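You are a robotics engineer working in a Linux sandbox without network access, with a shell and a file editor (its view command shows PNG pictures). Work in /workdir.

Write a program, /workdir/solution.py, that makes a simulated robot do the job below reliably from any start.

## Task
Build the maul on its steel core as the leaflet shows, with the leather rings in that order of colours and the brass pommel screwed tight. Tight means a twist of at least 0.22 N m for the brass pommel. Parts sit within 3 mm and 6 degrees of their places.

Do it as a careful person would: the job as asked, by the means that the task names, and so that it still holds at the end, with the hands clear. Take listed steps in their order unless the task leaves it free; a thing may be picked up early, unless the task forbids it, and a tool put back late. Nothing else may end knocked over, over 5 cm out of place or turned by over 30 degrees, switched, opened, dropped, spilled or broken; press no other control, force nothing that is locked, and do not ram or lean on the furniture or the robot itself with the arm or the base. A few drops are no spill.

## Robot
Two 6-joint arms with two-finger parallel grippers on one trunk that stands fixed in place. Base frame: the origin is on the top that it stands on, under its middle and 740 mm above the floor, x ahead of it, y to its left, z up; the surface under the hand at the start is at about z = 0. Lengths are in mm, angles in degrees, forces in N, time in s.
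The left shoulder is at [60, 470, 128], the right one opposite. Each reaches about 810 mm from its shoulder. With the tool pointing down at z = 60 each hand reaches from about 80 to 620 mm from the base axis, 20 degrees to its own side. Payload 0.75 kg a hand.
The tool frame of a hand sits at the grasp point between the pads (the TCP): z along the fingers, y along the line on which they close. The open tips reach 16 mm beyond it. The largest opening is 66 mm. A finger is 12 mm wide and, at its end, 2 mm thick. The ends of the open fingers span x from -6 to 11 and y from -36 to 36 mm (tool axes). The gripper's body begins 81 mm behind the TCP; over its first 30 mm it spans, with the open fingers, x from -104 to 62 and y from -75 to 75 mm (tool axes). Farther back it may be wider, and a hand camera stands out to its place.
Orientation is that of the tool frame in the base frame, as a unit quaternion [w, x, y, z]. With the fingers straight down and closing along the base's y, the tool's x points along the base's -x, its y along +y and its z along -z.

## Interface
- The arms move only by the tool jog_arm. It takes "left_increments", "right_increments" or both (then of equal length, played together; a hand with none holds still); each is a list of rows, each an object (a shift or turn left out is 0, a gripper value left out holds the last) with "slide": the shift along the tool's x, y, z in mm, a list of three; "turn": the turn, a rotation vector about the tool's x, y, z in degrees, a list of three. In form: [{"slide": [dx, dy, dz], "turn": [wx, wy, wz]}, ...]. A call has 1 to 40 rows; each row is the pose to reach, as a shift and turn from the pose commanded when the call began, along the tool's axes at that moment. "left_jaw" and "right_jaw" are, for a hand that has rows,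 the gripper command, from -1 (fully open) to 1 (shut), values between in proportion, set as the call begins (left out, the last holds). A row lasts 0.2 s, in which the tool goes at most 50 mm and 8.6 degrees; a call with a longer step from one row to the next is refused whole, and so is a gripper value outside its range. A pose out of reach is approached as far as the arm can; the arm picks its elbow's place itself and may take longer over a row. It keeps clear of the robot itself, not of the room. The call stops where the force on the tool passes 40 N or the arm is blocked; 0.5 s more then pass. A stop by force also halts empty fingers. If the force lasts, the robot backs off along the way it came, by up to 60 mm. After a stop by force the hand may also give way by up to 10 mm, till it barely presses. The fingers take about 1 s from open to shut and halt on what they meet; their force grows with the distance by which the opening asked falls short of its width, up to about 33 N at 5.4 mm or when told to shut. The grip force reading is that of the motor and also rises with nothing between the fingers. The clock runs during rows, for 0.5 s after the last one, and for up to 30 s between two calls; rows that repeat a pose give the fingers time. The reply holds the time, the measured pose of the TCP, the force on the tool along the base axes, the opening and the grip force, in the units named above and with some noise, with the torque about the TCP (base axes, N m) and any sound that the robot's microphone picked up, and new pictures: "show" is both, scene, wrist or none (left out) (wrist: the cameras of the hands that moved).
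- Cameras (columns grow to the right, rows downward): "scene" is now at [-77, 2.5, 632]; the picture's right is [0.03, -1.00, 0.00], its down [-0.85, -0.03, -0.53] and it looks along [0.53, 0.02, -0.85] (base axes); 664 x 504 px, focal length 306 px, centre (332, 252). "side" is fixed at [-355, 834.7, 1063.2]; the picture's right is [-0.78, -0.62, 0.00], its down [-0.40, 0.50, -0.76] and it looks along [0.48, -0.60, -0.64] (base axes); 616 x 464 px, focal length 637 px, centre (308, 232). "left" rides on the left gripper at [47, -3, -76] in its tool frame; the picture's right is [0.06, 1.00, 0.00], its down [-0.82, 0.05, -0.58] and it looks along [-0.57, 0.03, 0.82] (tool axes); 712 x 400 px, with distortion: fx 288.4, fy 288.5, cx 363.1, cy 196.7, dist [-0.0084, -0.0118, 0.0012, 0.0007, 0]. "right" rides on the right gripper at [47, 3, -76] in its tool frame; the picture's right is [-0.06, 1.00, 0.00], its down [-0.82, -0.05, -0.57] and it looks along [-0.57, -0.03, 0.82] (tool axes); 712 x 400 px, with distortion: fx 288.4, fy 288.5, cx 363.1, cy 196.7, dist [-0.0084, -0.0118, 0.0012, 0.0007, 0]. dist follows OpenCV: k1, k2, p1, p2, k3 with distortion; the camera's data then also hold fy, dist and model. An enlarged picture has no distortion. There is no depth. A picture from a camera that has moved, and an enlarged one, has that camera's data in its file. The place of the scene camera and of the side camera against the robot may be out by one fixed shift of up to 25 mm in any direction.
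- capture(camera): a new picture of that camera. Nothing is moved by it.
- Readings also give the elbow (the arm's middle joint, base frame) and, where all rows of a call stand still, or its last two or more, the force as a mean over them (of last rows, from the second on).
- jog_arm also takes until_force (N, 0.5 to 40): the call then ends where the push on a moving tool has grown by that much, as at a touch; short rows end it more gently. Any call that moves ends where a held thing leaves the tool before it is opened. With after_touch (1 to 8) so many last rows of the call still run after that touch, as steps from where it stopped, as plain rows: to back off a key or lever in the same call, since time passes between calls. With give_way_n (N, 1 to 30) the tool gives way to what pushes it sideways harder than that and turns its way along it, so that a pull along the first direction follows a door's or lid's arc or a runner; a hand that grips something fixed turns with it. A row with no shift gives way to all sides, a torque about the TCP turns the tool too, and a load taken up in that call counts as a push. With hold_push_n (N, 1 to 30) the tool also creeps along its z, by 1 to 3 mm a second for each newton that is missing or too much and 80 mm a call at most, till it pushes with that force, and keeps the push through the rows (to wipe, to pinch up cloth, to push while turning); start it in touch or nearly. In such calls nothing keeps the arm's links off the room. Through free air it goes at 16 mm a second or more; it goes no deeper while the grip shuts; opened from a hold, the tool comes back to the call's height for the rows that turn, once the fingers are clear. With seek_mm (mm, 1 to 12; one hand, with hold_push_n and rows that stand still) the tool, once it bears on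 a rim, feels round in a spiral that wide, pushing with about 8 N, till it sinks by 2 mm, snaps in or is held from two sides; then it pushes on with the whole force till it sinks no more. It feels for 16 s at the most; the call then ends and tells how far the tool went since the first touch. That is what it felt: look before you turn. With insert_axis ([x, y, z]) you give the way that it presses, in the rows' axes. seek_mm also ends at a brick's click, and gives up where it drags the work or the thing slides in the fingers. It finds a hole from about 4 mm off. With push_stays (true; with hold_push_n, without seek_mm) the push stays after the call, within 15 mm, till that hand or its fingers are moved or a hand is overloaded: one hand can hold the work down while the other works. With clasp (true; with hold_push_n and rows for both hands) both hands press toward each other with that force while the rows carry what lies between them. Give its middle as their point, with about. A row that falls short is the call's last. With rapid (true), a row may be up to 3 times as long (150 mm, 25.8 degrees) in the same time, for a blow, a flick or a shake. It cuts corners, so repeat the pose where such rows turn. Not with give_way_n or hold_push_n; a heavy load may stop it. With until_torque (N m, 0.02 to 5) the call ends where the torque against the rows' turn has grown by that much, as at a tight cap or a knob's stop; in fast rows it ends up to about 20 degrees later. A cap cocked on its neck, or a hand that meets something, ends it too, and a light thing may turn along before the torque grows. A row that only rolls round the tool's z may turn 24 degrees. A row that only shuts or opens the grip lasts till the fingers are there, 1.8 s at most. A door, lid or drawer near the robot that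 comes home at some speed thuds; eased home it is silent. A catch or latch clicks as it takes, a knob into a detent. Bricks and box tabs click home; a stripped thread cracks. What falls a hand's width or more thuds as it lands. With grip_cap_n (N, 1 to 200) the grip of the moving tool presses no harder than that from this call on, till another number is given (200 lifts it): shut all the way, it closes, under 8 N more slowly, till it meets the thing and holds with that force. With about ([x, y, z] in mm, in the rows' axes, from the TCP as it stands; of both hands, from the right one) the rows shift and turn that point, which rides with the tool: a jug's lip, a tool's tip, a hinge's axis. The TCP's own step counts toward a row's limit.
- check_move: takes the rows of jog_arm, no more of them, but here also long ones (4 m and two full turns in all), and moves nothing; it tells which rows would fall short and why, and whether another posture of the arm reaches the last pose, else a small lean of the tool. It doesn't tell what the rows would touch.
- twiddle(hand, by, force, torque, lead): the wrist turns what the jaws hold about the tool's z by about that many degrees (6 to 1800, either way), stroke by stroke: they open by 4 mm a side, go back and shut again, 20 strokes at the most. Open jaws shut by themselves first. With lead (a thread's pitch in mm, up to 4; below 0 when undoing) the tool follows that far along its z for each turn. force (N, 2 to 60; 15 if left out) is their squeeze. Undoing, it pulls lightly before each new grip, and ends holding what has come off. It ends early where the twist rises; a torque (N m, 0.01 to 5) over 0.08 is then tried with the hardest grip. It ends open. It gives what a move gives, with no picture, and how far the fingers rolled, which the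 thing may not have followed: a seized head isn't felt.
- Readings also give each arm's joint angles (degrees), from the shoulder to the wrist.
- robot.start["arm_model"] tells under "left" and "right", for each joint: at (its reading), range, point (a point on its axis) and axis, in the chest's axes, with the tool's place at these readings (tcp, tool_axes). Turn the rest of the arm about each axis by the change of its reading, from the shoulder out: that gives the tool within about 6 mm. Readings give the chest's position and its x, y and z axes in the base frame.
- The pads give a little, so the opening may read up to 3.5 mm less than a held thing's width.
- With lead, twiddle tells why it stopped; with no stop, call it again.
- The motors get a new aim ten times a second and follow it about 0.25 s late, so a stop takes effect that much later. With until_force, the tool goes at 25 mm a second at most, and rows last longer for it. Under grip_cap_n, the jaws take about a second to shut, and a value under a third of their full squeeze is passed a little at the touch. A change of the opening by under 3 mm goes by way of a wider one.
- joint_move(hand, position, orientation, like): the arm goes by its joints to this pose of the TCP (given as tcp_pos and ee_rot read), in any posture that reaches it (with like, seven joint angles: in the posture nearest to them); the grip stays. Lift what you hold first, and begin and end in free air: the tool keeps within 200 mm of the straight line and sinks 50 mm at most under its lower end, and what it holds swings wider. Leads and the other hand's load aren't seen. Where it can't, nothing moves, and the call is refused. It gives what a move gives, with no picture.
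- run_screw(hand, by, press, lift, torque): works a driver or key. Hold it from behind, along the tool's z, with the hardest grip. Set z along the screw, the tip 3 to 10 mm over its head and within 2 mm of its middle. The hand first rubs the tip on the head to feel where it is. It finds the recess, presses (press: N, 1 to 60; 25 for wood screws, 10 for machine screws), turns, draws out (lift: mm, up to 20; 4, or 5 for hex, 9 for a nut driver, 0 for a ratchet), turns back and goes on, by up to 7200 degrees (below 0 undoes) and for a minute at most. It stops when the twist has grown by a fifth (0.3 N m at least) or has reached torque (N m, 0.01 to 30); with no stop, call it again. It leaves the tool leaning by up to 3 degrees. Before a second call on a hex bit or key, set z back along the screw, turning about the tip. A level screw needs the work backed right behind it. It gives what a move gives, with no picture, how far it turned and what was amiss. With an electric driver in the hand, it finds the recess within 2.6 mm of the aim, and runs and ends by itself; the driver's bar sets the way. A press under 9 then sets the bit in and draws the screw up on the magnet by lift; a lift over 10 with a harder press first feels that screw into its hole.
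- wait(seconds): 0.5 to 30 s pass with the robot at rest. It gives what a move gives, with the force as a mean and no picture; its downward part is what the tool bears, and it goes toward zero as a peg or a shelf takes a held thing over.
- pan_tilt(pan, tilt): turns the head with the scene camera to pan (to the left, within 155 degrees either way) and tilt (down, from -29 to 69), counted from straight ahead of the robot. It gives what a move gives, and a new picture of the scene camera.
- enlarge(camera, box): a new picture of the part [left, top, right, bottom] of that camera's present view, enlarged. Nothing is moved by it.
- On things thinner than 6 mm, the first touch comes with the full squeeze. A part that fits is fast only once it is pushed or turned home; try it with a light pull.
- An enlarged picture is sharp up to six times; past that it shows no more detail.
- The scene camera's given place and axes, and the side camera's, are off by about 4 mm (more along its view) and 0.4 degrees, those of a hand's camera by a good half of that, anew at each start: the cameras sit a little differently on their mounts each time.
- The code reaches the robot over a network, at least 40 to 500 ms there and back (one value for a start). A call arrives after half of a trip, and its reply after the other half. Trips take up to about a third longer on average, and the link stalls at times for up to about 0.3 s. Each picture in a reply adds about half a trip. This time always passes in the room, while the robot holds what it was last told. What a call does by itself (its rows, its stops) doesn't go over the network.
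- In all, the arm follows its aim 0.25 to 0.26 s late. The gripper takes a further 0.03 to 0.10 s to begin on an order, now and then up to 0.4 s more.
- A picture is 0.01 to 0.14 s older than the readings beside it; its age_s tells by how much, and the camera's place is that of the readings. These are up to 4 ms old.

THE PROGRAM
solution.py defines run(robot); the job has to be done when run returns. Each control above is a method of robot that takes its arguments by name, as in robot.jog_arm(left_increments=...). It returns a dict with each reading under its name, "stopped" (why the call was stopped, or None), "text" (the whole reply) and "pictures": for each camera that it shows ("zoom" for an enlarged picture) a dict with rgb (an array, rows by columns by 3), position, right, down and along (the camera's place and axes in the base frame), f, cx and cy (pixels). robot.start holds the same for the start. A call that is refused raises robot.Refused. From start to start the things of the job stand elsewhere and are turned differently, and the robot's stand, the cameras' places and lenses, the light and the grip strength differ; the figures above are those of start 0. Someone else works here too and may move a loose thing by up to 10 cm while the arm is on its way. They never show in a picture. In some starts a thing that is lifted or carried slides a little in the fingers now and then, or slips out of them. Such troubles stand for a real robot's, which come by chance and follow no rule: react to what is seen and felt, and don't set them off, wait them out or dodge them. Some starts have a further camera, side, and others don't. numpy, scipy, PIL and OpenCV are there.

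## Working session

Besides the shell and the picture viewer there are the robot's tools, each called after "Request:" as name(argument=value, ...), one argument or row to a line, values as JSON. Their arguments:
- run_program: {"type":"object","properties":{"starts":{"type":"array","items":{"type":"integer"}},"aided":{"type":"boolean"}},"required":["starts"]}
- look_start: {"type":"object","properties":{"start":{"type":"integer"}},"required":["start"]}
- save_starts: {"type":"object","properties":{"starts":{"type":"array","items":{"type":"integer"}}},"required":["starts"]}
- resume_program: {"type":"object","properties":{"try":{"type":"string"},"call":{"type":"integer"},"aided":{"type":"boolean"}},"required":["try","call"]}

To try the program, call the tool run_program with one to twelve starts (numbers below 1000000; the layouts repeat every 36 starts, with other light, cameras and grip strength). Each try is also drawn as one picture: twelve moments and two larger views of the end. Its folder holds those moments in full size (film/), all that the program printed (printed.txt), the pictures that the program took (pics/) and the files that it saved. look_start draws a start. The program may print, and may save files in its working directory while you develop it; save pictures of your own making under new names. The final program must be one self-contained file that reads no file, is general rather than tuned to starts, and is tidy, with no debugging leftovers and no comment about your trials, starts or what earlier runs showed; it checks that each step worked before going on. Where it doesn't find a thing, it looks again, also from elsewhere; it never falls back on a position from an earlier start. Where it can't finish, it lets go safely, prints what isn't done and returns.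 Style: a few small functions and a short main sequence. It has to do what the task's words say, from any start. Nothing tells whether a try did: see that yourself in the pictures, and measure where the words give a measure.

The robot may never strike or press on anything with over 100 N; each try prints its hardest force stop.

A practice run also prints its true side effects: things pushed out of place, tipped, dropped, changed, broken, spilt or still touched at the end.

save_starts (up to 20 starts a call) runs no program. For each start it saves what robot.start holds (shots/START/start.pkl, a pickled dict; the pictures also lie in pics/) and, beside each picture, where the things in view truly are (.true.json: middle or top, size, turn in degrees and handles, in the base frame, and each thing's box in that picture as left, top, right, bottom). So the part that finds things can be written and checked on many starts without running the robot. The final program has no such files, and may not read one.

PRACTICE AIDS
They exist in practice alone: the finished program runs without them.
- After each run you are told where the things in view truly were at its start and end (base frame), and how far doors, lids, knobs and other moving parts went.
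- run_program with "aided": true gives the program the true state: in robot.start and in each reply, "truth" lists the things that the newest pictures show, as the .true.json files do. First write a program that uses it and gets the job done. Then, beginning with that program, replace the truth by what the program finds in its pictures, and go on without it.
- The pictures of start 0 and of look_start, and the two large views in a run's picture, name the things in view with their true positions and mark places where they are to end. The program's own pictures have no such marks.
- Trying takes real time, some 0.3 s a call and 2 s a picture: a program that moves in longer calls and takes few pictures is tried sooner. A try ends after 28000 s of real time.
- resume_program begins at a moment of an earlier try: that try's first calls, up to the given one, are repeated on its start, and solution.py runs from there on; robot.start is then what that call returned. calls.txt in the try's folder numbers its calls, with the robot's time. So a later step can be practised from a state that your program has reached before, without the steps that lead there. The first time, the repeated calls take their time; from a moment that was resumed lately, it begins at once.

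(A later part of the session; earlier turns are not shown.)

```bash
cd /workdir && ls -la . src dev runs && cat src/10_base.py src/20_shapes.py src/30_view.py
```

```text
.:
total 72
drwxr-xr-x  9 agent agent  4096 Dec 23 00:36 .
drwxr-xr-x 22 root  root   4096 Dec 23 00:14 ..
drwxr-xr-x  2 agent agent  4096 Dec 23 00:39 dev
drwxr-xr-x  2 agent agent  4096 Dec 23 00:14 pics
drwxr-xr-x 13 agent agent  4096 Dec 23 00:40 runs
drwxr-xr-x 22 agent agent  4096 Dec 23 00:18 shots
-rw-r--r--  1 agent agent 33262 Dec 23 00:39 solution.py
drwxr-xr-x  2 agent agent  4096 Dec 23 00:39 src
drwxr-xr-x  3 agent agent  4096 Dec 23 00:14 start0
drwxr-xr-x  2 agent agent  4096 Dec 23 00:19 tmp

dev:
total 44
drwxr-xr-x 2 agent agent 4096 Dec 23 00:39 .
drwxr-xr-x 9 agent agent 4096 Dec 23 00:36 ..
-rw-r--r-- 1 agent agent 1339 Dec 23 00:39 aid.py
-rw-r--r-- 1 agent agent 1395 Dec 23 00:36 dv.py
-rw-r--r-- 1 agent agent 3423 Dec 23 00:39 e1.py
-rw-r--r-- 1 agent agent 1835 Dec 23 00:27 geom.py
-rw-r--r-- 1 agent agent  854 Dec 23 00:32 kin0.py
-rw-r--r-- 1 agent agent 2658 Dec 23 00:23 lib0.py
-rw-r--r-- 1 agent agent  736 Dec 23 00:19 mont.py
-rw-r--r-- 1 agent agent 2405 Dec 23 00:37 t1.py
-rw-r--r-- 1 agent agent 3830 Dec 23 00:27 vis0.py

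runs:
total 52
drwxr-xr-x 13 agent agent 4096 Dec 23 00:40 .
drwxr-xr-x  9 agent agent 4096 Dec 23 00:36 ..
drwxr-xr-x  4 agent agent 4096 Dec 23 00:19 002_start0
drwxr-xr-x  4 agent agent 4096 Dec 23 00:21 003_start1
drwxr-xr-x  4 agent agent 4096 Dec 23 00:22 003_start2
drwxr-xr-x  4 agent agent 4096 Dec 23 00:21 003_start3
drwxr-xr-x  4 agent agent 4096 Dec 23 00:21 003_start37
drwxr-xr-x  4 agent agent 4096 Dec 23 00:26 004_start3
drwxr-xr-x  4 agent agent 4096 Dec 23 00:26 004_start6
drwxr-xr-x  4 agent agent 4096 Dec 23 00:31 005_start3
drwxr-xr-x  4 agent agent 4096 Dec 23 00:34 006_start3
drwxr-xr-x  4 agent agent 4096 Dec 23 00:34 006_start6
drwxr-xr-x  4 agent agent 4096 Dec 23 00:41 007_start3

src:
total 52
drwxr-xr-x 2 agent agent 4096 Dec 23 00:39 .
drwxr-xr-x 9 agent agent 4096 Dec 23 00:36 ..
-rw-r--r-- 1 agent agent 2057 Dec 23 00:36 10_base.py
-rw-r--r-- 1 agent agent 4349 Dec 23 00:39 20_shapes.py
-rw-r--r-- 1 agent agent 5573 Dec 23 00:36 30_view.py
-rw-r--r-- 1 agent agent 1379 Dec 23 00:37 40_arm.py
-rw-r--r-- 1 agent agent 9059 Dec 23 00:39 42_hand.py
-rw-r--r-- 1 agent agent 6083 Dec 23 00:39 60_work.py
"""Builds the stacked leather maul on its steel core.

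The head camera reads the leaflet and finds the parts. A hand takes each part,
centres it over the core with two cameras and slides it down. The pommel is
screwed on in strokes round the core. Lengths are in mm, angles in degrees.
"""
import itertools
from dataclasses import dataclass, field, replace

import cv2
import numpy as np
from scipy.optimize import linear_sum_assignment
from scipy.spatial.transform import Rotation

norm = np.linalg.norm
UP = np.array([0.0, 0.0, 1.0])


class Setback(Exception):
    """A step did not work out."""


# ---------------------------------------------------------------- geometry

def unit(v):
    return v / (norm(v, axis=-1, keepdims=True) + 1e-12)


def frame(place=(0, 0, 0), turn=(0, 0, 0)):
    """4 x 4 poses from places and rotation vectors."""
    place, turn = np.broadcast_arrays(np.asarray(place, float), np.asarray(turn, float))
    pose = np.tile(np.eye(4), place.shape[:-1] + (1, 1))
    pose[..., :3, :3] = Rotation.from_rotvec(turn.copy(), degrees=True).as_matrix()
    pose[..., :3, 3] = place
    return pose


def spin(axis, angle):
    return frame(turn=np.multiply.outer(angle, np.eye(3)["xyz".index(axis)]))


def at(pose):
    return pose[..., :3, 3]


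def axis_of(pose):
    return pose[..., :3, 2]


def turn_of(pose):
    return Rotation.from_matrix(pose[..., :3, :3]).as_rotvec(degrees=True)


def carry(pose, points):
    """Points given in the pose's axes, in base axes."""
    return points @ np.swapaxes(pose[..., :3, :3], -1, -2) + at(pose)[..., None, :]


def nudge(pose, shift=(0, 0, 0), turn=(0, 0, 0)):
    """The pose turned about its own origin and shifted, both in base axes."""
    return frame(at(pose) + shift, turn) @ frame(-at(pose)) @ pose


def swing(a, b):
    """The shortest turn from direction a to direction b."""
    normal = np.cross(a, b)
    return unit(normal) * np.degrees(np.arctan2(norm(normal), a @ b))


def bearing(v):
    return np.degrees(np.arctan2(v[..., 1], v[..., 0]))


inv = np.linalg.inv


# ------------------------------------------------------------------ shapes

class Turned:
    """A round part: its profile as (radius, height) from below, and its bore."""

    def __init__(self, name, profile, bores=(0, 0), either_way=False):
        self.name, self.bores, self.either_way = name, bores, either_way
        self.profile = np.array(profile, float)
        self.radius, self.half = self.profile.max(axis=0)
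        sides = np.diff(self.profile, axis=0)
        self.normals = np.vstack([(0, -1), unit(sides[:, ::-1] * (1, -1)), (0, 1)])

    def edges(self, eye, count):
        """Points and directions of the edges seen from eye, in the part's axes."""
        angle = (np.arange(count) + 0.5) * 2 * np.pi / count
        out = np.c_[np.cos(angle), np.sin(angle), 0 * angle]
        along = out[:, [1, 0, 2]] * (-1, 1, 0)
        corners = np.vstack([self.profile[:1], self.profile])
        level = (self.normals * (corners - (0, eye[2]))).sum(axis=1)
        facing = np.outer(self.normals[:, 0], out @ eye) > level[:, None]
        found = []
        for i, (r, z) in enumerate(self.profile):
            sharp = self.normals[i] @ self.normals[i + 1] < 0.87
            seen = facing[i] | facing[i + 1] if sharp else facing[i] ^ facing[i + 1]
            found.append((r * out[seen] + z * UP, along[seen]))
        for end in (0, -1):
            if self.bores[end] and facing[end, 0]:
                found.append((self.bores[end] * out[::2] + self.profile[end, 1] * UP, along[::2]))
        for i, (low, high) in enumerate(zip(self.profile, self.profile[1:]), 1):
            cosine = level[i] / (self.normals[i, 0] * norm(eye[:2]) + 1e-9)
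            steps = round(norm(high - low) * count / (5 * max(self.radius, 10)))
            if abs(cosine) < 1 and steps:
                for a in np.arctan2(eye[1], eye[0]) + np.arccos(cosine) * np.array([-1, 1]):
                    plane = np.array([(np.cos(a), np.sin(a), 0), UP])
                    found.append(line(low @ plane, high @ plane, steps))
        return [np.vstack(column) for column in zip(*found)]

    def distance(self, points):
        beside = np.hypot(points[..., 0], points[..., 1]) - self.radius
        beyond = np.maximum(points[..., 2] - self.half, self.profile[0, 1] - points[..., 2])
        return np.where((beside > 0) & (beyond > 0), np.hypot(beside, beyond), np.maximum(beside, beyond))


class Wire:
    """A thing known by its straight edges, given as chains of corners."""

    def __init__(self, name, *chains, box=None):
        self.name, self.box = name, box
        self.lines = [pair for chain in chains for pair in itertools.pairwise(np.array(chain, float))]

    def edges(self, eye, count):
        return [np.vstack(column) for column in zip(*(line(a, b, count // 2) for a, b in self.lines))]

    def distance(self, points):
        return np.maximum(self.box[0] - points, points - self.box[1]).max(axis=-1)


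def line(a, b, count):
    share = (np.arange(count)[:, None] + 0.5) / count
    return a + share * (b - a), np.tile(unit(b - a), (count, 1))


@dataclass(eq=False)
class Thing:
    shape: object
    pose: np.ndarray
    score: float = 0.0
    colour: np.ndarray = field(default_factory=lambda: np.zeros(3))


BORE = (5.6, 5.6)
HEAD = Turned("head", [(24.5, -35), (26.5, -33), (26.5, 33), (24.5, 35)], BORE, True)
GUARD = Turned("brass guard", [(21, -7), (21, 0), (16, 7)], BORE)
RING = Turned("leather ring", [(16, -8.3), (16, 8.3)], BORE, True)
FERRULE = Turned("ferrule", [(16.5, -4.6), (16.5, 4.6)], BORE, True)
POMMEL = Turned("brass pommel", [(17.7, -11), (17.7, 3), (14, 7), (9, 9.5), (3, 11)], (4.5, 0))
TIP_PROFILE = [(5, -17), (4, -13.5), (4, -2), (3, 0)]
CORE = Turned("core", [(5, -208)] + TIP_PROFILE)
TIP = Turned("core's tip", [(5, -35)] + TIP_PROFILE)
FINGER_EDGES = [(12, 44.5, -4), (7, 39.3, 16)], [(7, 33.2, 16), (-2, 33.2, 16), (-10, 35.7, -4)]
FINGERS = Wire("fingertips", *(np.multiply(chain, (1, side, 1)) for chain in FINGER_EDGES for side in (-1, 1)))
BOARD = Wire("board", [(-110, -300, 0), (110, -300, 0), (110, 300, 0), (-110, 300, 0), (-110, -300, 0)],
             box=np.array([(-110, -300, -12), (110, 300, 0)]))
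BOARD_TOP, SEAT, TIP_HEIGHT = 12, 23, 231


def column(place, radius, top):
    return Thing(Turned("column", [(radius, -top), (radius, 0)]), frame((place[0], place[1], top)))


# ------------------------------------------------------------------ seeing

class View:
    """A picture, the pose of its camera and its colour gradients."""

    def __init__(self, rgb, pose, focal, centre):
        self.rgb, self.pose, self.focal, self.centre = rgb, pose, focal, np.asarray(centre)
        self.size = np.array(rgb.shape[1::-1])
        tone = np.log(rgb.astype(np.float32) + 40)
        self.slopes = [cv2.Sobel(cv2.GaussianBlur(tone, (0, 0), 0.9), -1, *d) / 8 for d in ((1, 0), (0, 1))]

    def shrunk(self, factor):
        rgb = cv2.resize(self.rgb, None, fx=factor, fy=factor, interpolation=cv2.INTER_AREA)
        return View(rgb, self.pose, self.focal * factor, self.centre * factor)

    def depth(self, points):
        return (points - at(self.pose)) @ axis_of(self.pose)

    def pixels(self, points):
        local = (points - at(self.pose)) @ self.pose[:3, :3]
        return self.centre - 0.5 + self.focal * local[..., :2] / np.maximum(local[..., 2:], 1)

    def colours(self, points):
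        return sample(self.rgb, self.pixels(points))

    def outline(self, thing, count=60):
        """The thing's edge points in this picture, their pixels and their normals there."""
        points, ways = thing.shape.edges(carry(inv(thing.pose), at(self.pose))[0], count)
        points, ahead = carry(thing.pose, points), carry(thing.pose, points + 0.1 * ways)
        pixels = self.pixels(points)
        normals = unit(self.pixels(ahead) - pixels)[:, ::-1] * (-1, 1)
        return points, pixels, normals

    def contrast(self, pixels, normals):
        """From 0 to 1, how clear an edge crosses each pixel square to its normal."""
        du, dv = (sample(slope, pixels) for slope in self.slopes)
        nu, nv = normals[..., :1].astype(np.float32), normals[..., 1:].astype(np.float32)
        excess = np.maximum(norm(du * nu + dv * nv, axis=-1) - 1.5 * norm(du * nv - dv * nu, axis=-1), 0)
        return excess / (excess + 0.015)


def sample(image, pixels):
    grid = pixels.astype(np.float32).reshape(len(pixels), -1, 2)
    return cv2.remap(image, grid, None, cv2.INTER_LINEAR).reshape(*pixels.shape[:-1], -1)


def search(view, guesses, reach, grain):
    """Each guess slid across the picture to its best match, best first.

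    reach is how far it may slide and grain the size of a step, both in mm.
    """
    depth = view.depth(at(guesses[0].pose))
    view = view.shrunk(min(1, depth / view.focal / grain))
    span = int(reach * view.focal / depth) + 1
    grid = np.dstack(np.meshgrid(*map(np.arange, view.size)))
    angles = np.arange(12) * np.pi / 12
    maps = np.array([np.pad(view.contrast(grid, np.array([np.cos(a), np.sin(a)])), 2 * span + 1) for a in angles])
    windows = np.lib.stride_tricks.sliding_window_view(maps, (2 * span + 1,) * 2, axis=(1, 2))
    found = []
    for guess in guesses:
        _, pixels, normals = view.outline(guess, 32)
        u, v = np.clip(np.round(pixels) + span + 1, 0, view.size + 2 * span + 1).astype(int).T
        scores = windows[np.round(bearing(normals) / 15).astype(int) % 12, v, u].mean(axis=0)
        _, score, _, best = cv2.minMaxLoc(scores)
        shift = view.pose[:3, :2] @ (np.array(best) - span) * view.depth(at(guess.pose)) / view.focal
        found.append(replace(guess, pose=nudge(guess.pose, shift), score=score))
    return sorted(found, key=lambda thing: -thing.score)


def edge_offsets(view, thing, reach):
    """For each edge point: its pixel's rates with the pose, the offset to the nearest edge, and a weight."""
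    points, pixels, normals = view.outline(thing)
    steps = np.linspace(-reach, reach, 25)
    contrast = view.contrast(pixels[:, None] + steps[:, None] * normals[:, None], normals[:, None])
    peaks = contrast[:, 1:-1] * (contrast[:, 1:-1] >= np.maximum(contrast[:, 2:], contrast[:, :-2]))
    peaks *= np.exp(-0.7 * (steps[1:-1] / reach) ** 2)
    offsets = steps[1 + peaks.argmax(axis=1)]
    moves = [*np.eye(3), *(np.radians(np.cross(a, points - at(thing.pose))) for a in np.eye(3))]
    rates = np.array([((view.pixels(points + 0.01 * m) - pixels) * normals).sum(axis=1) * 100 for m in moves]).T
    inside = ((pixels > 0) & (pixels < view.size)).all(axis=1)
    return rates[inside], offsets[inside], peaks.max(axis=1)[inside]


def fit(views, thing, slack=(20, 20, 20, 20, 20, 20), reaches=(8, 6, 4, 3, 2, 2)):
    """The thing moved until its outline lies on the edges in all views.

    slack is the doubt in its given place (mm) and turn (degrees), along the base axes.
    """
    stiffness, total = 3 / np.square(slack), np.zeros(6)
    for reach in reaches:
        rates, offsets, weights = map(np.concatenate, zip(*(edge_offsets(v, thing, reach) for v in views)))
        step = np.zeros(6)
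        for spread in reach / np.array([1.5, 2, 3]):
            trust = weights / (1 + ((offsets - rates @ step) / spread) ** 2) ** 2
            step = np.linalg.solve(rates.T * trust @ rates + np.diag(stiffness),
                                   rates.T * trust @ offsets - stiffness * total)
        total += step
        score = weights[abs(offsets - rates @ step) < 1.2].sum() / max(len(weights), 40)
        thing = replace(thing, pose=nudge(thing.pose, step[:3], step[3:]), score=score)
    return thing


def best(things):
    return max(things, key=lambda thing: thing.score)


def at_depths(view, thing, shifts):
    """Copies of the thing, moved along the line of sight."""
    sight = unit(at(thing.pose) - at(view.pose))
    return [replace(thing, pose=nudge(thing.pose, sight * shift)) for shift in shifts]
```

```bash
cd /workdir && cat src/40_arm.py src/42_hand.py src/60_work.py
```

```text
# -------------------------------------------------------------------- arms

UPPER_ARM, FOREARM, WRIST_TO_TCP, ELBOW_KINK = 305.9, 300.0, 199.75, 11.23


def arm_pose(shoulder, joints):
    """The tool's pose at these joint angles."""
    q = np.moveaxis(joints, -1, 0)
    return (frame(shoulder) @ spin("z", q[0]) @ spin("y", q[1] + ELBOW_KINK) @ frame(UPPER_ARM * UP)
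            @ spin("y", q[2] - ELBOW_KINK) @ frame(FOREARM * UP)
            @ spin("z", q[3]) @ spin("y", q[4]) @ spin("z", q[5]) @ frame(WRIST_TO_TCP * UP))


def arm_joints(shoulder, pose):
    """The joint angles for this tool pose, elbow up; beyond its reach the arm is straight."""
    wrist = at(pose) - WRIST_TO_TCP * axis_of(pose) - shoulder
    cosine = ((wrist ** 2).sum(axis=-1) - UPPER_ARM ** 2 - FOREARM ** 2) / (2 * UPPER_ARM * FOREARM)
    bend = np.arccos(np.clip(cosine, -1, 1))
    lean = (np.arctan2(norm(wrist[..., :2], axis=-1), wrist[..., 2])
            - np.arctan2(FOREARM * np.sin(bend), UPPER_ARM + FOREARM * np.cos(bend)))
    rest = inv(spin("z", bearing(wrist)) @ spin("y", np.degrees(lean + bend))) @ pose
    return np.stack([bearing(wrist), np.degrees(lean) - ELBOW_KINK, np.degrees(bend) + ELBOW_KINK,
                     bearing(axis_of(rest)), np.degrees(np.arccos(np.clip(rest[..., 2, 2], -1, 1))),
                     bearing(rest[..., 2, :2] * (-1, 1))], axis=-1)


JOINT_RANGE = np.array([(-150, -60, 30, -140, 12, -165), (150, 65, 168, 140, 120, 165)])
FRICTION = np.array([0.13, 0.8, 0.45, 0.2, 0.25, 0.2])  # by how much a moving joint trails its aim
DROOP = np.array([0, 0.2, 0, 0, 2.3, 0])
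OPEN, PAD = 66, np.array([2.5, 0, 4])


def grid(xs, ys, zs):
    return np.array(list(itertools.product(xs, ys, zs)), float)


def hand_hull(opening):
    """Points on the skin of a hand, in its tool axes."""
    parts = [grid((-24, 0, 24), np.linspace(-77, 77, 9), (-80, -108)),
             grid((-35, 0, 35), (-35, 0, 35), (-130, -160, -190, -220)),
             grid((44, 64), (-11, 11), (-94, -80)), grid([55], (-11, 11), [-71])]
    parts += [grid([x], (-22, 0, 22), [z]) for x, z in
              ((-36, -84), (-42, -112), (-60, -112), (-78, -102), (-97, -90), (-112, -118), (-75, -140))]
    for back in (0, 8, 16, 28, 41, 56, 71, 86):
        wide, outer = min(6 + 0.31 * back, 28), opening / 2 + min(3 + 0.35 * back, 26)
        inner = opening / 2 + 0.1 * back
        parts.append(grid(PAD[0] + np.array([-wide, 0, wide]), (-outer, -inner, inner, outer), [16 - back]))
    return np.vstack(parts)


def camera_pose(picture):
    pose = np.eye(4)
    pose[:3] = np.transpose([picture[key] for key in ("right", "down", "along", "position")])
    return pose


class Rig:
    """The robot and its newest readings."""

    def __init__(self, robot):
        self.robot, self.readings = robot, dict(robot.start)

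    def call(self, control, **arguments):
        reply = getattr(self.robot, control)(**arguments)
        self.readings.update(reply)
        return reply

    def close_up(self, camera, pose, fix, point, radius):
        """An enlarged view of all within radius of the point. fix takes the camera's given pose to its true one."""
        lens = self.robot.start["pictures"][camera]
        size = np.array(lens["rgb"].shape[1::-1])
        local = carry(inv(fix @ pose), point)[0]
        half = size / 2 * np.clip(2 * radius * lens["f"] / abs(local[2]) / size[1], 1 / 6, 1)
        middle = np.clip((lens["cx"], lens["cy"]) + lens["f"] * local[:2] / local[2], half, size - half)
        zoom = self.call("enlarge", camera=camera, box=np.r_[middle - half, middle + half].tolist())["pictures"]["zoom"]
        return View(zoom["rgb"], fix @ camera_pose(zoom), zoom["f"], (zoom["cx"], zoom["cy"]))


class Hand:
    """One arm. Its joints truly stand off their readings by sag, which it learns from what it sees."""

    def __init__(self, rig, side):
        self.rig, self.side, self.sign = rig, side, 1 if side == "left" else -1
        self.shoulder = np.add(rig.readings["chest position"], rig.readings["arm_model"][side]["point"][1])
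        self.sag, self.opening = DROOP, OPEN
        self.lead, self.way = np.array([-FRICTION, FRICTION]), np.zeros(6, int)
        self.aim = self.read_pose()
        self.lens = inv(self.aim) @ camera_pose(rig.readings["pictures"][side])
        self.lens_fix = np.eye(4)

    def reading(self, name):
        return np.array(self.rig.readings[f"{self.side}_{name}"])

    def read_pose(self):
        joints = np.delete(self.reading("joint angles"), 2) * (-self.sign, 1, 1, -self.sign, 1, -self.sign)
        pose = arm_pose(self.shoulder, joints)
        return nudge(pose, self.reading("tcp_pos") - at(pose))

    def joints(self, pose=None):
        return self.joints(self.read_pose()) + self.sag if pose is None else arm_joints(self.shoulder, pose)

    def pose(self, joints=None):
        return arm_pose(self.shoulder, self.joints() if joints is None else joints)

    def look(self, point, radius):
        read = self.read_pose()
        return self.rig.close_up(self.side, read @ self.lens, self.pose() @ self.lens_fix @ inv(read), point, radius)

    def play(self, path, opening=None, **options):
        """Runs through these joint angles, each joint aimed ahead by its friction."""
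        aims, last = [self.aim], self.joints()
        for joints in path:
            self.way = np.where(abs(joints - last) > 0.04, joints > last, self.way)
            last = np.where(abs(joints - last) > 0.04, joints, last)
            step = inv(aims[-1]) @ self.pose(joints - self.sag + self.lead[self.way, range(6)])
            count = int(max(norm(at(step)) / 49, norm(turn_of(step)) / 8.3)) + 1
            aims += [aims[-1] @ frame(at(step) * k / count, turn_of(step) * k / count) for k in range(1, count + 1)]
        if opening is not None:
            self.opening, options[f"{self.side}_jaw"] = opening, float(1 - 2 * opening / OPEN)
        for first in range(1, len(aims), 40):
            steps = inv(self.aim) @ np.array(aims[first:first + 40])
            rows = [{"slide": at(step).tolist(), "turn": turn_of(step).tolist()} for step in steps]
            stopped = self.rig.call("jog_arm", **{f"{self.side}_increments": rows}, **options)["stopped"]
            if stopped:
                self.aim = self.pose(self.joints() - self.sag + self.lead.mean(axis=0))
                return stopped
            self.aim = self.aim @ steps[-1]

    def straight(self, goal, step):
        """Joint angles along the straight way to the goal, slowing toward its end."""
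        start = self.pose()
        shift, turn = at(goal) - at(start), turn_of(goal @ inv(start))
        count = int(max(norm(shift), 5 * norm(turn)) / step) + 1
        shares = np.minimum(np.arange(1, count + 2) / (count + 0.4), 1)
        return self.joints(nudge(start, np.outer(shares, shift), np.outer(shares, turn)))

    def slide(self, goal, step=15, **options):
        return self.play(self.straight(goal, step), **options)

    def settle(self, goal, within=0.6, step=10):
        """Goes to the goal, correcting the aim until the readings say that it is there."""
        if self.slide(goal, step):
            return False
        joints, lead = self.joints(goal), self.lead.copy()
        for _ in range(8):
            if norm(at(goal) - at(self.pose())) < within:
                return True
            self.lead[self.way, range(6)] += np.clip(joints - self.joints(), -0.6, 0.6)
            self.play([joints])
        near = norm(at(goal) - at(self.pose())) < 3 * within
        self.lead = self.lead if near else lead
        return near

    def grip(self, opening, **options):
        """Opens or shuts the fingers where the hand is. Returns the width between them."""
        self.opening, options[f"{self.side}_jaw"] = opening, float(1 - 2 * opening / OPEN)
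        self.rig.call("jog_arm", **{f"{self.side}_increments": [{"slide": [0, 0, 0]}]}, **options)
        return float(self.reading("gripper_width"))

    def clearance(self, joints, hull, obstacles):
        """How far the hand and forearm stay from all obstacles; below 0 also where a joint is out of range."""
        poses = self.pose(joints)
        elbow = frame(self.shoulder) @ spin("z", joints[..., 0]) @ spin("y", joints[..., 1] + ELBOW_KINK)
        elbow, wrist = carry(elbow, UPPER_ARM * UP[None]), carry(poses, -WRIST_TO_TCP * UP[None])
        points = np.concatenate([carry(poses, hull), wrist + np.linspace(0, 1, 12)[:, None] * (elbow - wrist)], -2)
        margins = np.r_[np.clip(0.08 * (16 - hull[:, 2]), 0, 12), [45] * 12]
        gaps = points[..., 2]
        for thing in obstacles:
            gaps = np.minimum(gaps, thing.shape.distance((points - at(thing.pose)) @ thing.pose[:3, :3]))
        in_range = ((joints > JOINT_RANGE[0]) & (joints < JOINT_RANGE[1])).all(axis=-1)
        return np.where(in_range, (gaps - margins).min(axis=-1), -99)

    def travel(self, goal, obstacles, hull=None, **options):
        """Goes to the goal by the shortest detour that keeps clear of the obstacles."""
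        hull = hand_hull(OPEN) if hull is None else hull
        start, end = self.joints(), self.joints(goal)
        rng = np.random.default_rng(0)
        vias = (start + rng.uniform(0, 1, (400, 1)) * (end - start)
                + rng.normal(0, (12, 15, 15, 8, 15, 8), (400, 6)) * np.linspace(0, 2, 400)[:, None])
        choice = (-np.inf, None)
        for via in vias[self.clearance(vias, hull, obstacles) > 0][:120]:
            path = np.vstack([self.by_joints(start, via), self.by_joints(via, end)])
            gaps = self.clearance(np.clip(path, *JOINT_RANGE + [[0.1], [-0.1]]), hull, obstacles)
            rise = 3 * np.arange(len(path))
            spare = (gaps - np.minimum(20, np.minimum(gaps[0] + rise, gaps[-1] + rise[::-1]))).min()
            choice = max(choice, (spare, path), key=lambda entry: entry[0])
            if spare > -2:
                break
        if choice[0] < -12:
            raise Setback(f"the {self.side} hand finds no clear way")
        path = choice[1]
        return self.play([path[0], *path[2:-2:2], *path[-2:]], **options)

    def by_joints(self, start, end):
        poses = self.pose(np.linspace(start, end, 6))
        steps = inv(poses[:-1]) @ poses[1:]
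        count = int(5 * max(norm(at(steps), axis=1).max() / 18, norm(turn_of(steps), axis=1).max() / 3.6)) + 1
        return np.linspace(start, end, count + 1)[1:]


# ---------------------------------------------------------------- handling

FINGERTIP_HEIGHT = {HEAD: 5, GUARD: -5.3, RING: -5, FERRULE: -3.3, POMMEL: -8}  # above the part's middle
LEAN = 35  # between the fingers and the axis of the part, so that the core passes by the hand


def hold_for(shape, lean):
    """The tool's pose in the axes of the part that it holds."""
    height = FINGERTIP_HEIGHT[shape] + 12 * np.cos(np.radians(lean)) + 6 * np.sin(np.radians(lean))
    return frame(height * UP) @ spin("y", 180 - lean) @ frame(-PAD)


def opening_for(shape):
    return min(OPEN, 2 * shape.radius + 18)


def backed_off(pose, distance):
    return nudge(pose, distance * unit(UP - axis_of(pose)))


def over_core(bench, hand, height, swivel=0):
    """An upright frame on the core's axis, its x pointing away from the hand's shoulder."""
    return frame((*bench.tip[:2], height)) @ spin("z", bearing(bench.tip - hand.shoulder) + swivel)


def watch_pose(bench, hand):
    return frame(bench.tip) @ spin("z", -75 * hand.sign) @ frame((-200, 0, 45)) @ spin("y", 140)


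def find_fingers(hand):
    """Corrects the place of the hand's camera by where it shows the open fingertips."""
    view = hand.look(carry(hand.pose(), 12 * UP)[0], 32)
    guesses = at_depths(view, Thing(FINGERS, hand.pose()), range(-8, 9, 2))
    found = best(fit([view], guess, (5, 5, 5, 0.1, 0.1, 0.1)) for guess in search(view, guesses, 10, 0.6)[:2])
    if found.score < 0.5:
        raise Setback(f"the {hand.side} camera does not show its fingertips")
    hand.lens_fix = inv(found.pose) @ hand.pose()


def learn_sag(hand, seen, true, tilt_doubt=0.5):
    """Corrects the hand's sag so that what it has seen comes to lie where it truly is."""
    held = inv(hand.pose()) @ seen
    upward = np.sign(axis_of(seen) @ axis_of(true))
    spread, noise = np.diag([1, 1, 1, 2, 2, 2]), np.diag([0.01] * 3 + [tilt_doubt ** 2] * 3)
    for _ in range(2):
        poses = hand.pose(hand.joints() + np.vstack([np.zeros(6), 0.1 * np.eye(6)])) @ held
        misses = np.c_[at(true) - at(poses), np.degrees(upward * axis_of(true) - axis_of(poses))]
        rates = 10 * (misses[0] - misses[1:]).T
        hand.sag = hand.sag + spread @ rates.T @ np.linalg.solve(rates @ spread @ rates.T + noise, misses[0])


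def tilts(thing, view, angles):
    return [replace(thing, pose=nudge(thing.pose, turn=a * view.pose[:3, 0] + b * np.cross(view.pose[:3, 0], axis_of(thing.pose))))
            for a in angles for b in angles]


def sight_core(bench, hand, reach):
    view = hand.look(bench.tip - 15 * UP, reach + 25)
    guesses = [g for tip in tilts(Thing(TIP, frame(bench.tip)), view, (-3, 0, 3))
               for g in at_depths(view, tip, np.linspace(-reach, reach, 7) * 0.7)]
    tip = best(fit([view], guess, (20, 20, 20, 2, 2, 2), (4, 3, 2, 2)) for guess in search(view, guesses, reach, 0.5)[:4])
    return tip, view


def plan_grasp(bench, part):
    """The hand and the tool pose that take the part best."""
    shape, options = part.shape, []
    hull = hand_hull(opening_for(shape))
    for hand, lean, flip in itertools.product(bench.hands, (LEAN, 25, 45, 15, 55, 65), (0, 180)[:1 + shape.either_way]):
        if options and -abs(lean - LEAN) / 5 + 4 < max(option[0] for option in options):
            continue
        goals = part.pose @ spin("x", flip) @ spin("z", np.arange(0, 360, 10)) @ hold_for(shape, lean)
        goals = goals[axis_of(goals)[:, 2] < -0.4]
        above = over_core(bench, hand, TIP_HEIGHT + 25 + shape.half) @ hold_for(shape, lean)
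        if not len(goals) or hand.joints(above)[2] < JOINT_RANGE[0, 2] + 8:
            continue
        joints = hand.joints(np.array([backed_off(goals, distance) for distance in (0, 15, 45)]))
        gaps = hand.clearance(joints, hull, bench.obstacles(hand)).min(axis=0)
        room = hand.clearance(joints, hull[hull[:, 2] < -20], bench.obstacles(hand)).min(axis=0)
        strain = abs(joints[0, :, 3]) / 25 + abs(joints[0, :, 5]) / 60 + np.maximum(25 - joints[0, :, 4], 0) / 3
        merit = np.minimum(room, 12) / 3 - strain - abs(lean - LEAN) / 5 + 10 * np.minimum(gaps - 1, 0)
        options.append((merit.max(), hand, goals[merit.argmax()], gaps[merit.argmax()]))
    _, hand, goal, gap = max(options, key=lambda option: option[0], default=(0, None, None, -99))
    if gap < -3:
        raise Setback(f"no hand can take the {shape.name} where it lies")
    return hand, goal


def sight_part(hand, part, reach):
    view = hand.look(at(part.pose), np.hypot(part.shape.radius, part.shape.half) + reach)
    guesses = [g for thing in tilts(part, view, (-4, 0, 4)) for g in at_depths(view, thing, np.linspace(-reach, reach, 7) * 0.7)]
    return best(fit([view], guess) for guess in search(view, guesses, reach, 0.7)[:4])


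def pick(bench, part):
    hand, goal = plan_grasp(bench, part)
    hand.sag = hand.table_sag
    hand.travel(backed_off(goal, 45), bench.obstacles(hand), opening=opening_for(part.shape))
    for reach, distance in ((20, 12), (6, 0)):
        seen = sight_part(hand, part, reach)
        if seen.score < 0.3:
            raise Setback(f"the {part.shape.name} is not where it was")
        learn_sag(hand, seen.pose, part.pose, 3 if part.shape is POMMEL else 1)
        hand.settle(backed_off(goal, distance), 0.8 + distance / 5)
    hand.table_sag = hand.sag
    held = replace(part, pose=inv(hand.pose()) @ part.pose)
    width = hand.grip(0)
    hand.slide(backed_off(goal, 45))
    bench.parts.remove(part)
    return hand, held


def upright_hold(held):
    """The tool's pose in the axes of the held part: z away from the fingertips, x the way that they lean."""
    z = -axis_of(held) * np.sign(held[2, 2] + held[0, 2])
    x = unit(np.cross((0, 1, 0), z))
    pose = frame(at(held))
    pose[:3, :3] = np.transpose([x, np.cross(z, x), z])
    return inv(pose)


def load_hull(held):
    rim = carry(spin("z", np.arange(0, 360, 30)), grid([held.shape.radius], [0], np.linspace(-1, 1, 4) * held.shape.half))
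    return np.vstack([hand_hull(2 * held.shape.radius), carry(held.pose, rim.reshape(-1, 3))])
```

```bash
cd /workdir && cat dev/aid.py dev/e1.py dev/dv.py dev/mont.py; cat runs/007_start3/log.txt; cat runs/007_start3/calls.txt; ls runs/007_start3 runs/007_start3/pics
```

```text
import pickle, time
np.set_printoptions(precision=1, suppress=True, linewidth=220)
def log(*a):
    with open('log.txt','a') as f: print(*a,file=f)
def save(view,things,text):
    im=view.rgb.copy()
    for t,col in zip(things,itertools.cycle([(255,0,255),(0,255,255),(255,255,0)])):
        for u,v in view.outline(t,40)[1]:
            if 0<=u<im.shape[1]-1 and 0<=v<im.shape[0]-1: cv2.circle(im,(int(u*16),int(v*16)),12,col,-1,cv2.LINE_AA,4)
    cv2.putText(im,text,(3,30),0,.6,(0,0,0),3); cv2.putText(im,text,(3,30),0,.6,(255,255,0),1)
    save.n=getattr(save,'n',0)+1; cv2.imwrite(f'd{save.n:03d}.jpg',im[...,::-1])
SHP={'maul head':HEAD,'brass guard':GUARD,'leather grip ring':RING,'ferrule':FERRULE,'brass pommel':POMMEL}
class Bench:
    def __init__(self,robot):
        self.rig=Rig(robot); self.hands=[Hand(self.rig,s) for s in('left','right')]
        tr=robot.start['truth']
        c=[t for t in tr if t['name']=='maul core'][0]['centre']; self.tip=np.array([c[0],c[1],231.])
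        self.parts=[Thing(SHP[t['name']],frame(t['centre'])) for t in tr if t['name'] in SHP]
        self.top=SEAT
    def obstacles(self,hand):
        return [Thing(BOARD,frame((*self.tip[:2],12))),column(self.tip,43,23),column(self.tip,5,231),column(self.tip,27,min(self.top,107)),column(self.tip,17,self.top),column((0,0),55,700)]+self.parts
def run(robot):
    b=Bench(robot); rig=b.rig; V=[]
    oc=rig.call
    def call(c,**k):
        r=oc(c,**k)
        if c=='jog_arm':
            h=[x for x in b.hands if x.side+'_increments' in k][0]
            log('   ',r['t'],h.side,len(k[h.side+'_increments']),at(h.pose()),h.reading('wrist_force'),h.reading('gripper_width'),h.reading('finger_force'),r['stopped'] or '',[x for x in r['text'].split('\n') if 'sound' in x] or '')
        return r
    rig.call=call
    ocu=rig.close_up
    def cu(*a):
        v=ocu(*a); V.append((a[0],v.rgb,v.pose,v.focal,v.centre,rig.readings['truth'])); cu.last=v; return v
    rig.close_up=cu
    global sight_part
    osp=sight_part
    def sight_part(hand,part,reach):
        r=osp(hand,part,reach); log('sight',len(V)-1,part.shape.name,at(r.pose)-at(part.pose),swing(axis_of(part.pose),axis_of(r.pose)),round(r.score,2)); save(cu.last,[r],'sight'); return r
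    try:
        for h in b.hands:
            find_fingers(h); log('lens',at(h.lens_fix))
            h.travel(watch_pose(b,h),b.obstacles(h))
        for h in b.hands:
            h.travel(over_core(b,h,TIP_HEIGHT+35)@hold_for(RING,LEAN),b.obstacles(h))
            t,v=sight_core(b,h,25); log('core',at(t.pose)-b.tip,swing(UP,axis_of(t.pose)),t.score); save(v,[t],'core'); learn_sag(h,t.pose,frame(b.tip)); log('sag',h.sag)
            h.core_sag=h.table_sag=h.sag
            h.travel(watch_pose(b,h),b.obstacles(h))
            t,v=sight_core(b,h,25); log('watch',at(t.pose)-b.tip,swing(UP,axis_of(t.pose)),t.score); save(v,[t],'watch'); learn_sag(h,t.pose,frame(b.tip)); h.watch_sag=h.sag
        P=list(b.parts)
        for part in [P[0],P[1],P[2],P[8],P[9]]:
            log('PICK',part.shape.name)
            h,held=pick(b,part); o=[x for x in b.hands if x is not h][0]; s=part.shape
            h.sag=h.core_sag
            goal=over_core(b,h,TIP_HEIGHT+20+s.half)@upright_hold(held.pose)
            h.travel(nudge(goal,5*UP),b.obstacles(h),load_hull(held)); h.settle(goal)
            now=replace(held,pose=h.pose()@held.pose)
            a=sight_part(h,now,8); w=sight_part(o,now,15)
            log('truth',[t for t in rig.readings['truth'] if t['centre'][2]>150],at(now.pose))
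            t,v=sight_core(b,o,10); log('watch',at(t.pose)-b.tip,swing(UP,axis_of(t.pose)),t.score); save(v,[t],'watch')
            if s is not HEAD: t,v=sight_core(b,h,8); log('own',at(t.pose)-b.tip,swing(UP,axis_of(t.pose)),t.score); save(v,[t],'own')
            if s is POMMEL: break
            tc=np.array([t for t in rig.readings['truth'] if t['centre'][2]>150][0]['centre'])
            learn_sag(h,a.pose,nudge(a.pose,tc-at(a.pose)))
            held=replace(held,pose=inv(h.pose())@nudge(a.pose,tc-at(a.pose)))
            G=upright_hold(held.pose)
            h.settle(over_core(b,h,TIP_HEIGHT+4+s.half)@G)
            low=max(b.top+s.half+1,118-G[2,3])
            h.slide(over_core(b,h,TIP_HEIGHT-15+s.half)@G,4,until_force=25)
            save(o.look(b.tip,50),[],'in')
            h.slide(over_core(b,h,low)@G,10)
            save(o.look(np.r_[b.tip[:2],low+30],110),[],'low'); log('truth',[t for t in rig.readings['truth'] if norm(t['centre'][:2]-b.tip[:2])<30])
            h.grip(opening_for(s)); b.top+=2*s.half
            h.slide(over_core(b,h,low)@frame((-70,0,20))@G)
            h.sag=h.watch_sag
            h.travel(watch_pose(b,h),b.obstacles(h))
    finally: pickle.dump(V,open('views.pkl','wb'))
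"offline helpers"
import glob,pickle,json,sys
for f in sorted(glob.glob('/workdir/src/[0-8]*.py')): exec(compile(open(f).read(),f,'exec'))
from mont import mont
from PIL import Image
np.set_printoptions(precision=1,suppress=True,linewidth=200)
def campose(p):
    T=np.eye(4); T[:3]=np.array([p['right'],p['down'],p['along'],p['position']]).T; return T
def mkview(p,shift=(0,0,0)):
    rgb=p['rgb']
    if 'dist' in p:
        K=np.array([[p['f'],0,p['cx']-.5],[0,p['f'],p['cy']-.5],[0,0,1]]); rgb=cv2.undistort(rgb,K,np.array(p['dist']))
    return View(rgb,nudge(campose(p),shift),p['f'],(p['cx'],p['cy']))
def loadpic(f):
    p=json.load(open(f[:-4]+'.json')); p['rgb']=np.array(Image.open(f).convert('RGB')); return p
def toolpose(s,h):
    T=frame(s[h+'_tcp_pos']); T[:3,:3]=Rotation.from_quat(np.roll(s[h+'_ee_rot'],-1)).as_matrix(); return T
def draw(view,things,text='',im=None,k=1):
    im=view.rgb.copy() if im is None else im
    if k!=1: im=cv2.resize(im,None,fx=k,fy=k,interpolation=cv2.INTER_CUBIC)
    for t,col in zip(things,itertools.cycle([(255,0,255),(0,255,255),(255,255,0)])):
        for u,v in (view.outline(t,40)[1]+.5)*k-.5:
            if 0<=u<im.shape[1]-1 and 0<=v<im.shape[0]-1: cv2.circle(im,(int(u*16),int(v*16)),10,col,-1,cv2.LINE_AA,4)
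    cv2.putText(im,text,(3,14),0,.5,(0,0,0),3); cv2.putText(im,text,(3,14),0,.5,(255,255,0),1)
    return Image.fromarray(im)
import sys
from PIL import Image, ImageDraw
def mont(files, out, cols=2, scale=1.0, label=True):
    ims=[f if isinstance(f,Image.Image) else Image.open(f).convert('RGB') for f in files]
    ims=[i.resize((int(i.width*scale),int(i.height*scale)),Image.LANCZOS) for i in ims]
    w=max(i.width for i in ims); h=max(i.height for i in ims)
    rows=(len(ims)+cols-1)//cols
    M=Image.new('RGB',(w*cols,h*rows))
    d=ImageDraw.Draw(M)
    for k,i in enumerate(ims):
        M.paste(i,((k%cols)*w,(k//cols)*h))
        if label and isinstance(files[k],str): d.text(((k%cols)*w+2,(k//cols)*h+2),files[k][-34:],fill=(255,0,255))
    M.save(out)
if __name__=='__main__':
    mont(sys.argv[4:],sys.argv[1],int(sys.argv[2]),float(sys.argv[3]))
lens [ 2.7 -0.5 -3.1]
    4.0 left 15 [307.8 199.1 274.5] [11.1 -8.   6.2] 66.0 0.2  
lens [0.  0.9 0.3]
    7.9 right 15 [ 308.1 -189.4  275. ] [10.5  7.7  7.2] 66.0 0.1  
    10.2 left 8 [358.4   6.4 276.9] [ -9.8  16.7 -10.3] 66.0 0.1  
core [-8.2 -6.  -2.4] [ 2.8  0.5 -0. ] 0.8072653
sag [ 1.4 -1.5  2.8 -0.7 -0.6 -0.5]
    12.7 left 7 [308.9 197.8 275.8] [10.8 -8.8  4.8] 66.0 0.2  
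watch [10.6 -2.   4.8] [ 3.  -0.8  0. ] 0.6113128
    15.3 right 8 [359.2   4.  277.3] [-11.7 -17.9 -12.5] 66.0 0.1  
core [-8.1  0.3 -4.7] [ 0.9 -2.8  0. ] 0.72629833
sag [-1.2  2.2 -4.3  1.   5.5  1.8]
    18.1 right 8 [ 307.9 -188.9  277.1] [10.3  8.5  4.9] 66.0 0.1  
watch [ 2.3 21.1  2.5] [-1.9  1.5  0. ] 0.6383741
PICK head
1 0.1 s enlarge
2 4.0 s jog_arm
3 4.1 s enlarge
4 7.9 s jog_arm
5 10.2 s jog_arm
6 10.3 s enlarge
7 12.7 s jog_arm
8 12.8 s enlarge
9 15.3 s jog_arm
10 15.5 s enlarge
11 18.1 s jog_arm
12 18.2 s enlarge
runs/007_start3:
calls.txt
d001.jpg
d002.jpg
d003.jpg
d004.jpg
film
film.png
log.txt
pics
printed.txt
solution.py
views.pkl

runs/007_start3/pics:
000_left.json
000_left.png
000_right.json
000_right.png
000_scene.json
000_scene.png
000_side.json
000_side.png
001_zoom.json
001_zoom.png
003_zoom.json
003_zoom.png
007_zoom.json
007_zoom.png
009_zoom.json
009_zoom.png
012_zoom.json
012_zoom.png
014_zoom.json
014_zoom.png
```

View /workdir/start0/pics/000_scene.png

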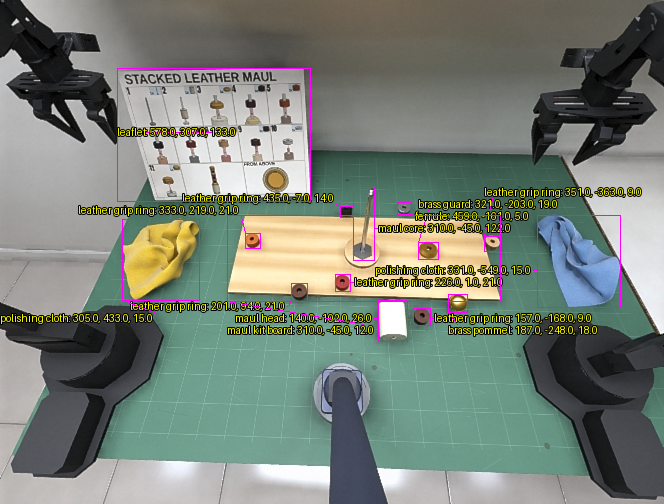

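```bash
cd /workdir && python3 dev/mont.py tmp/m.png 2 1 runs/007_start3/d00*.jpg
```

```text
(no output)
```

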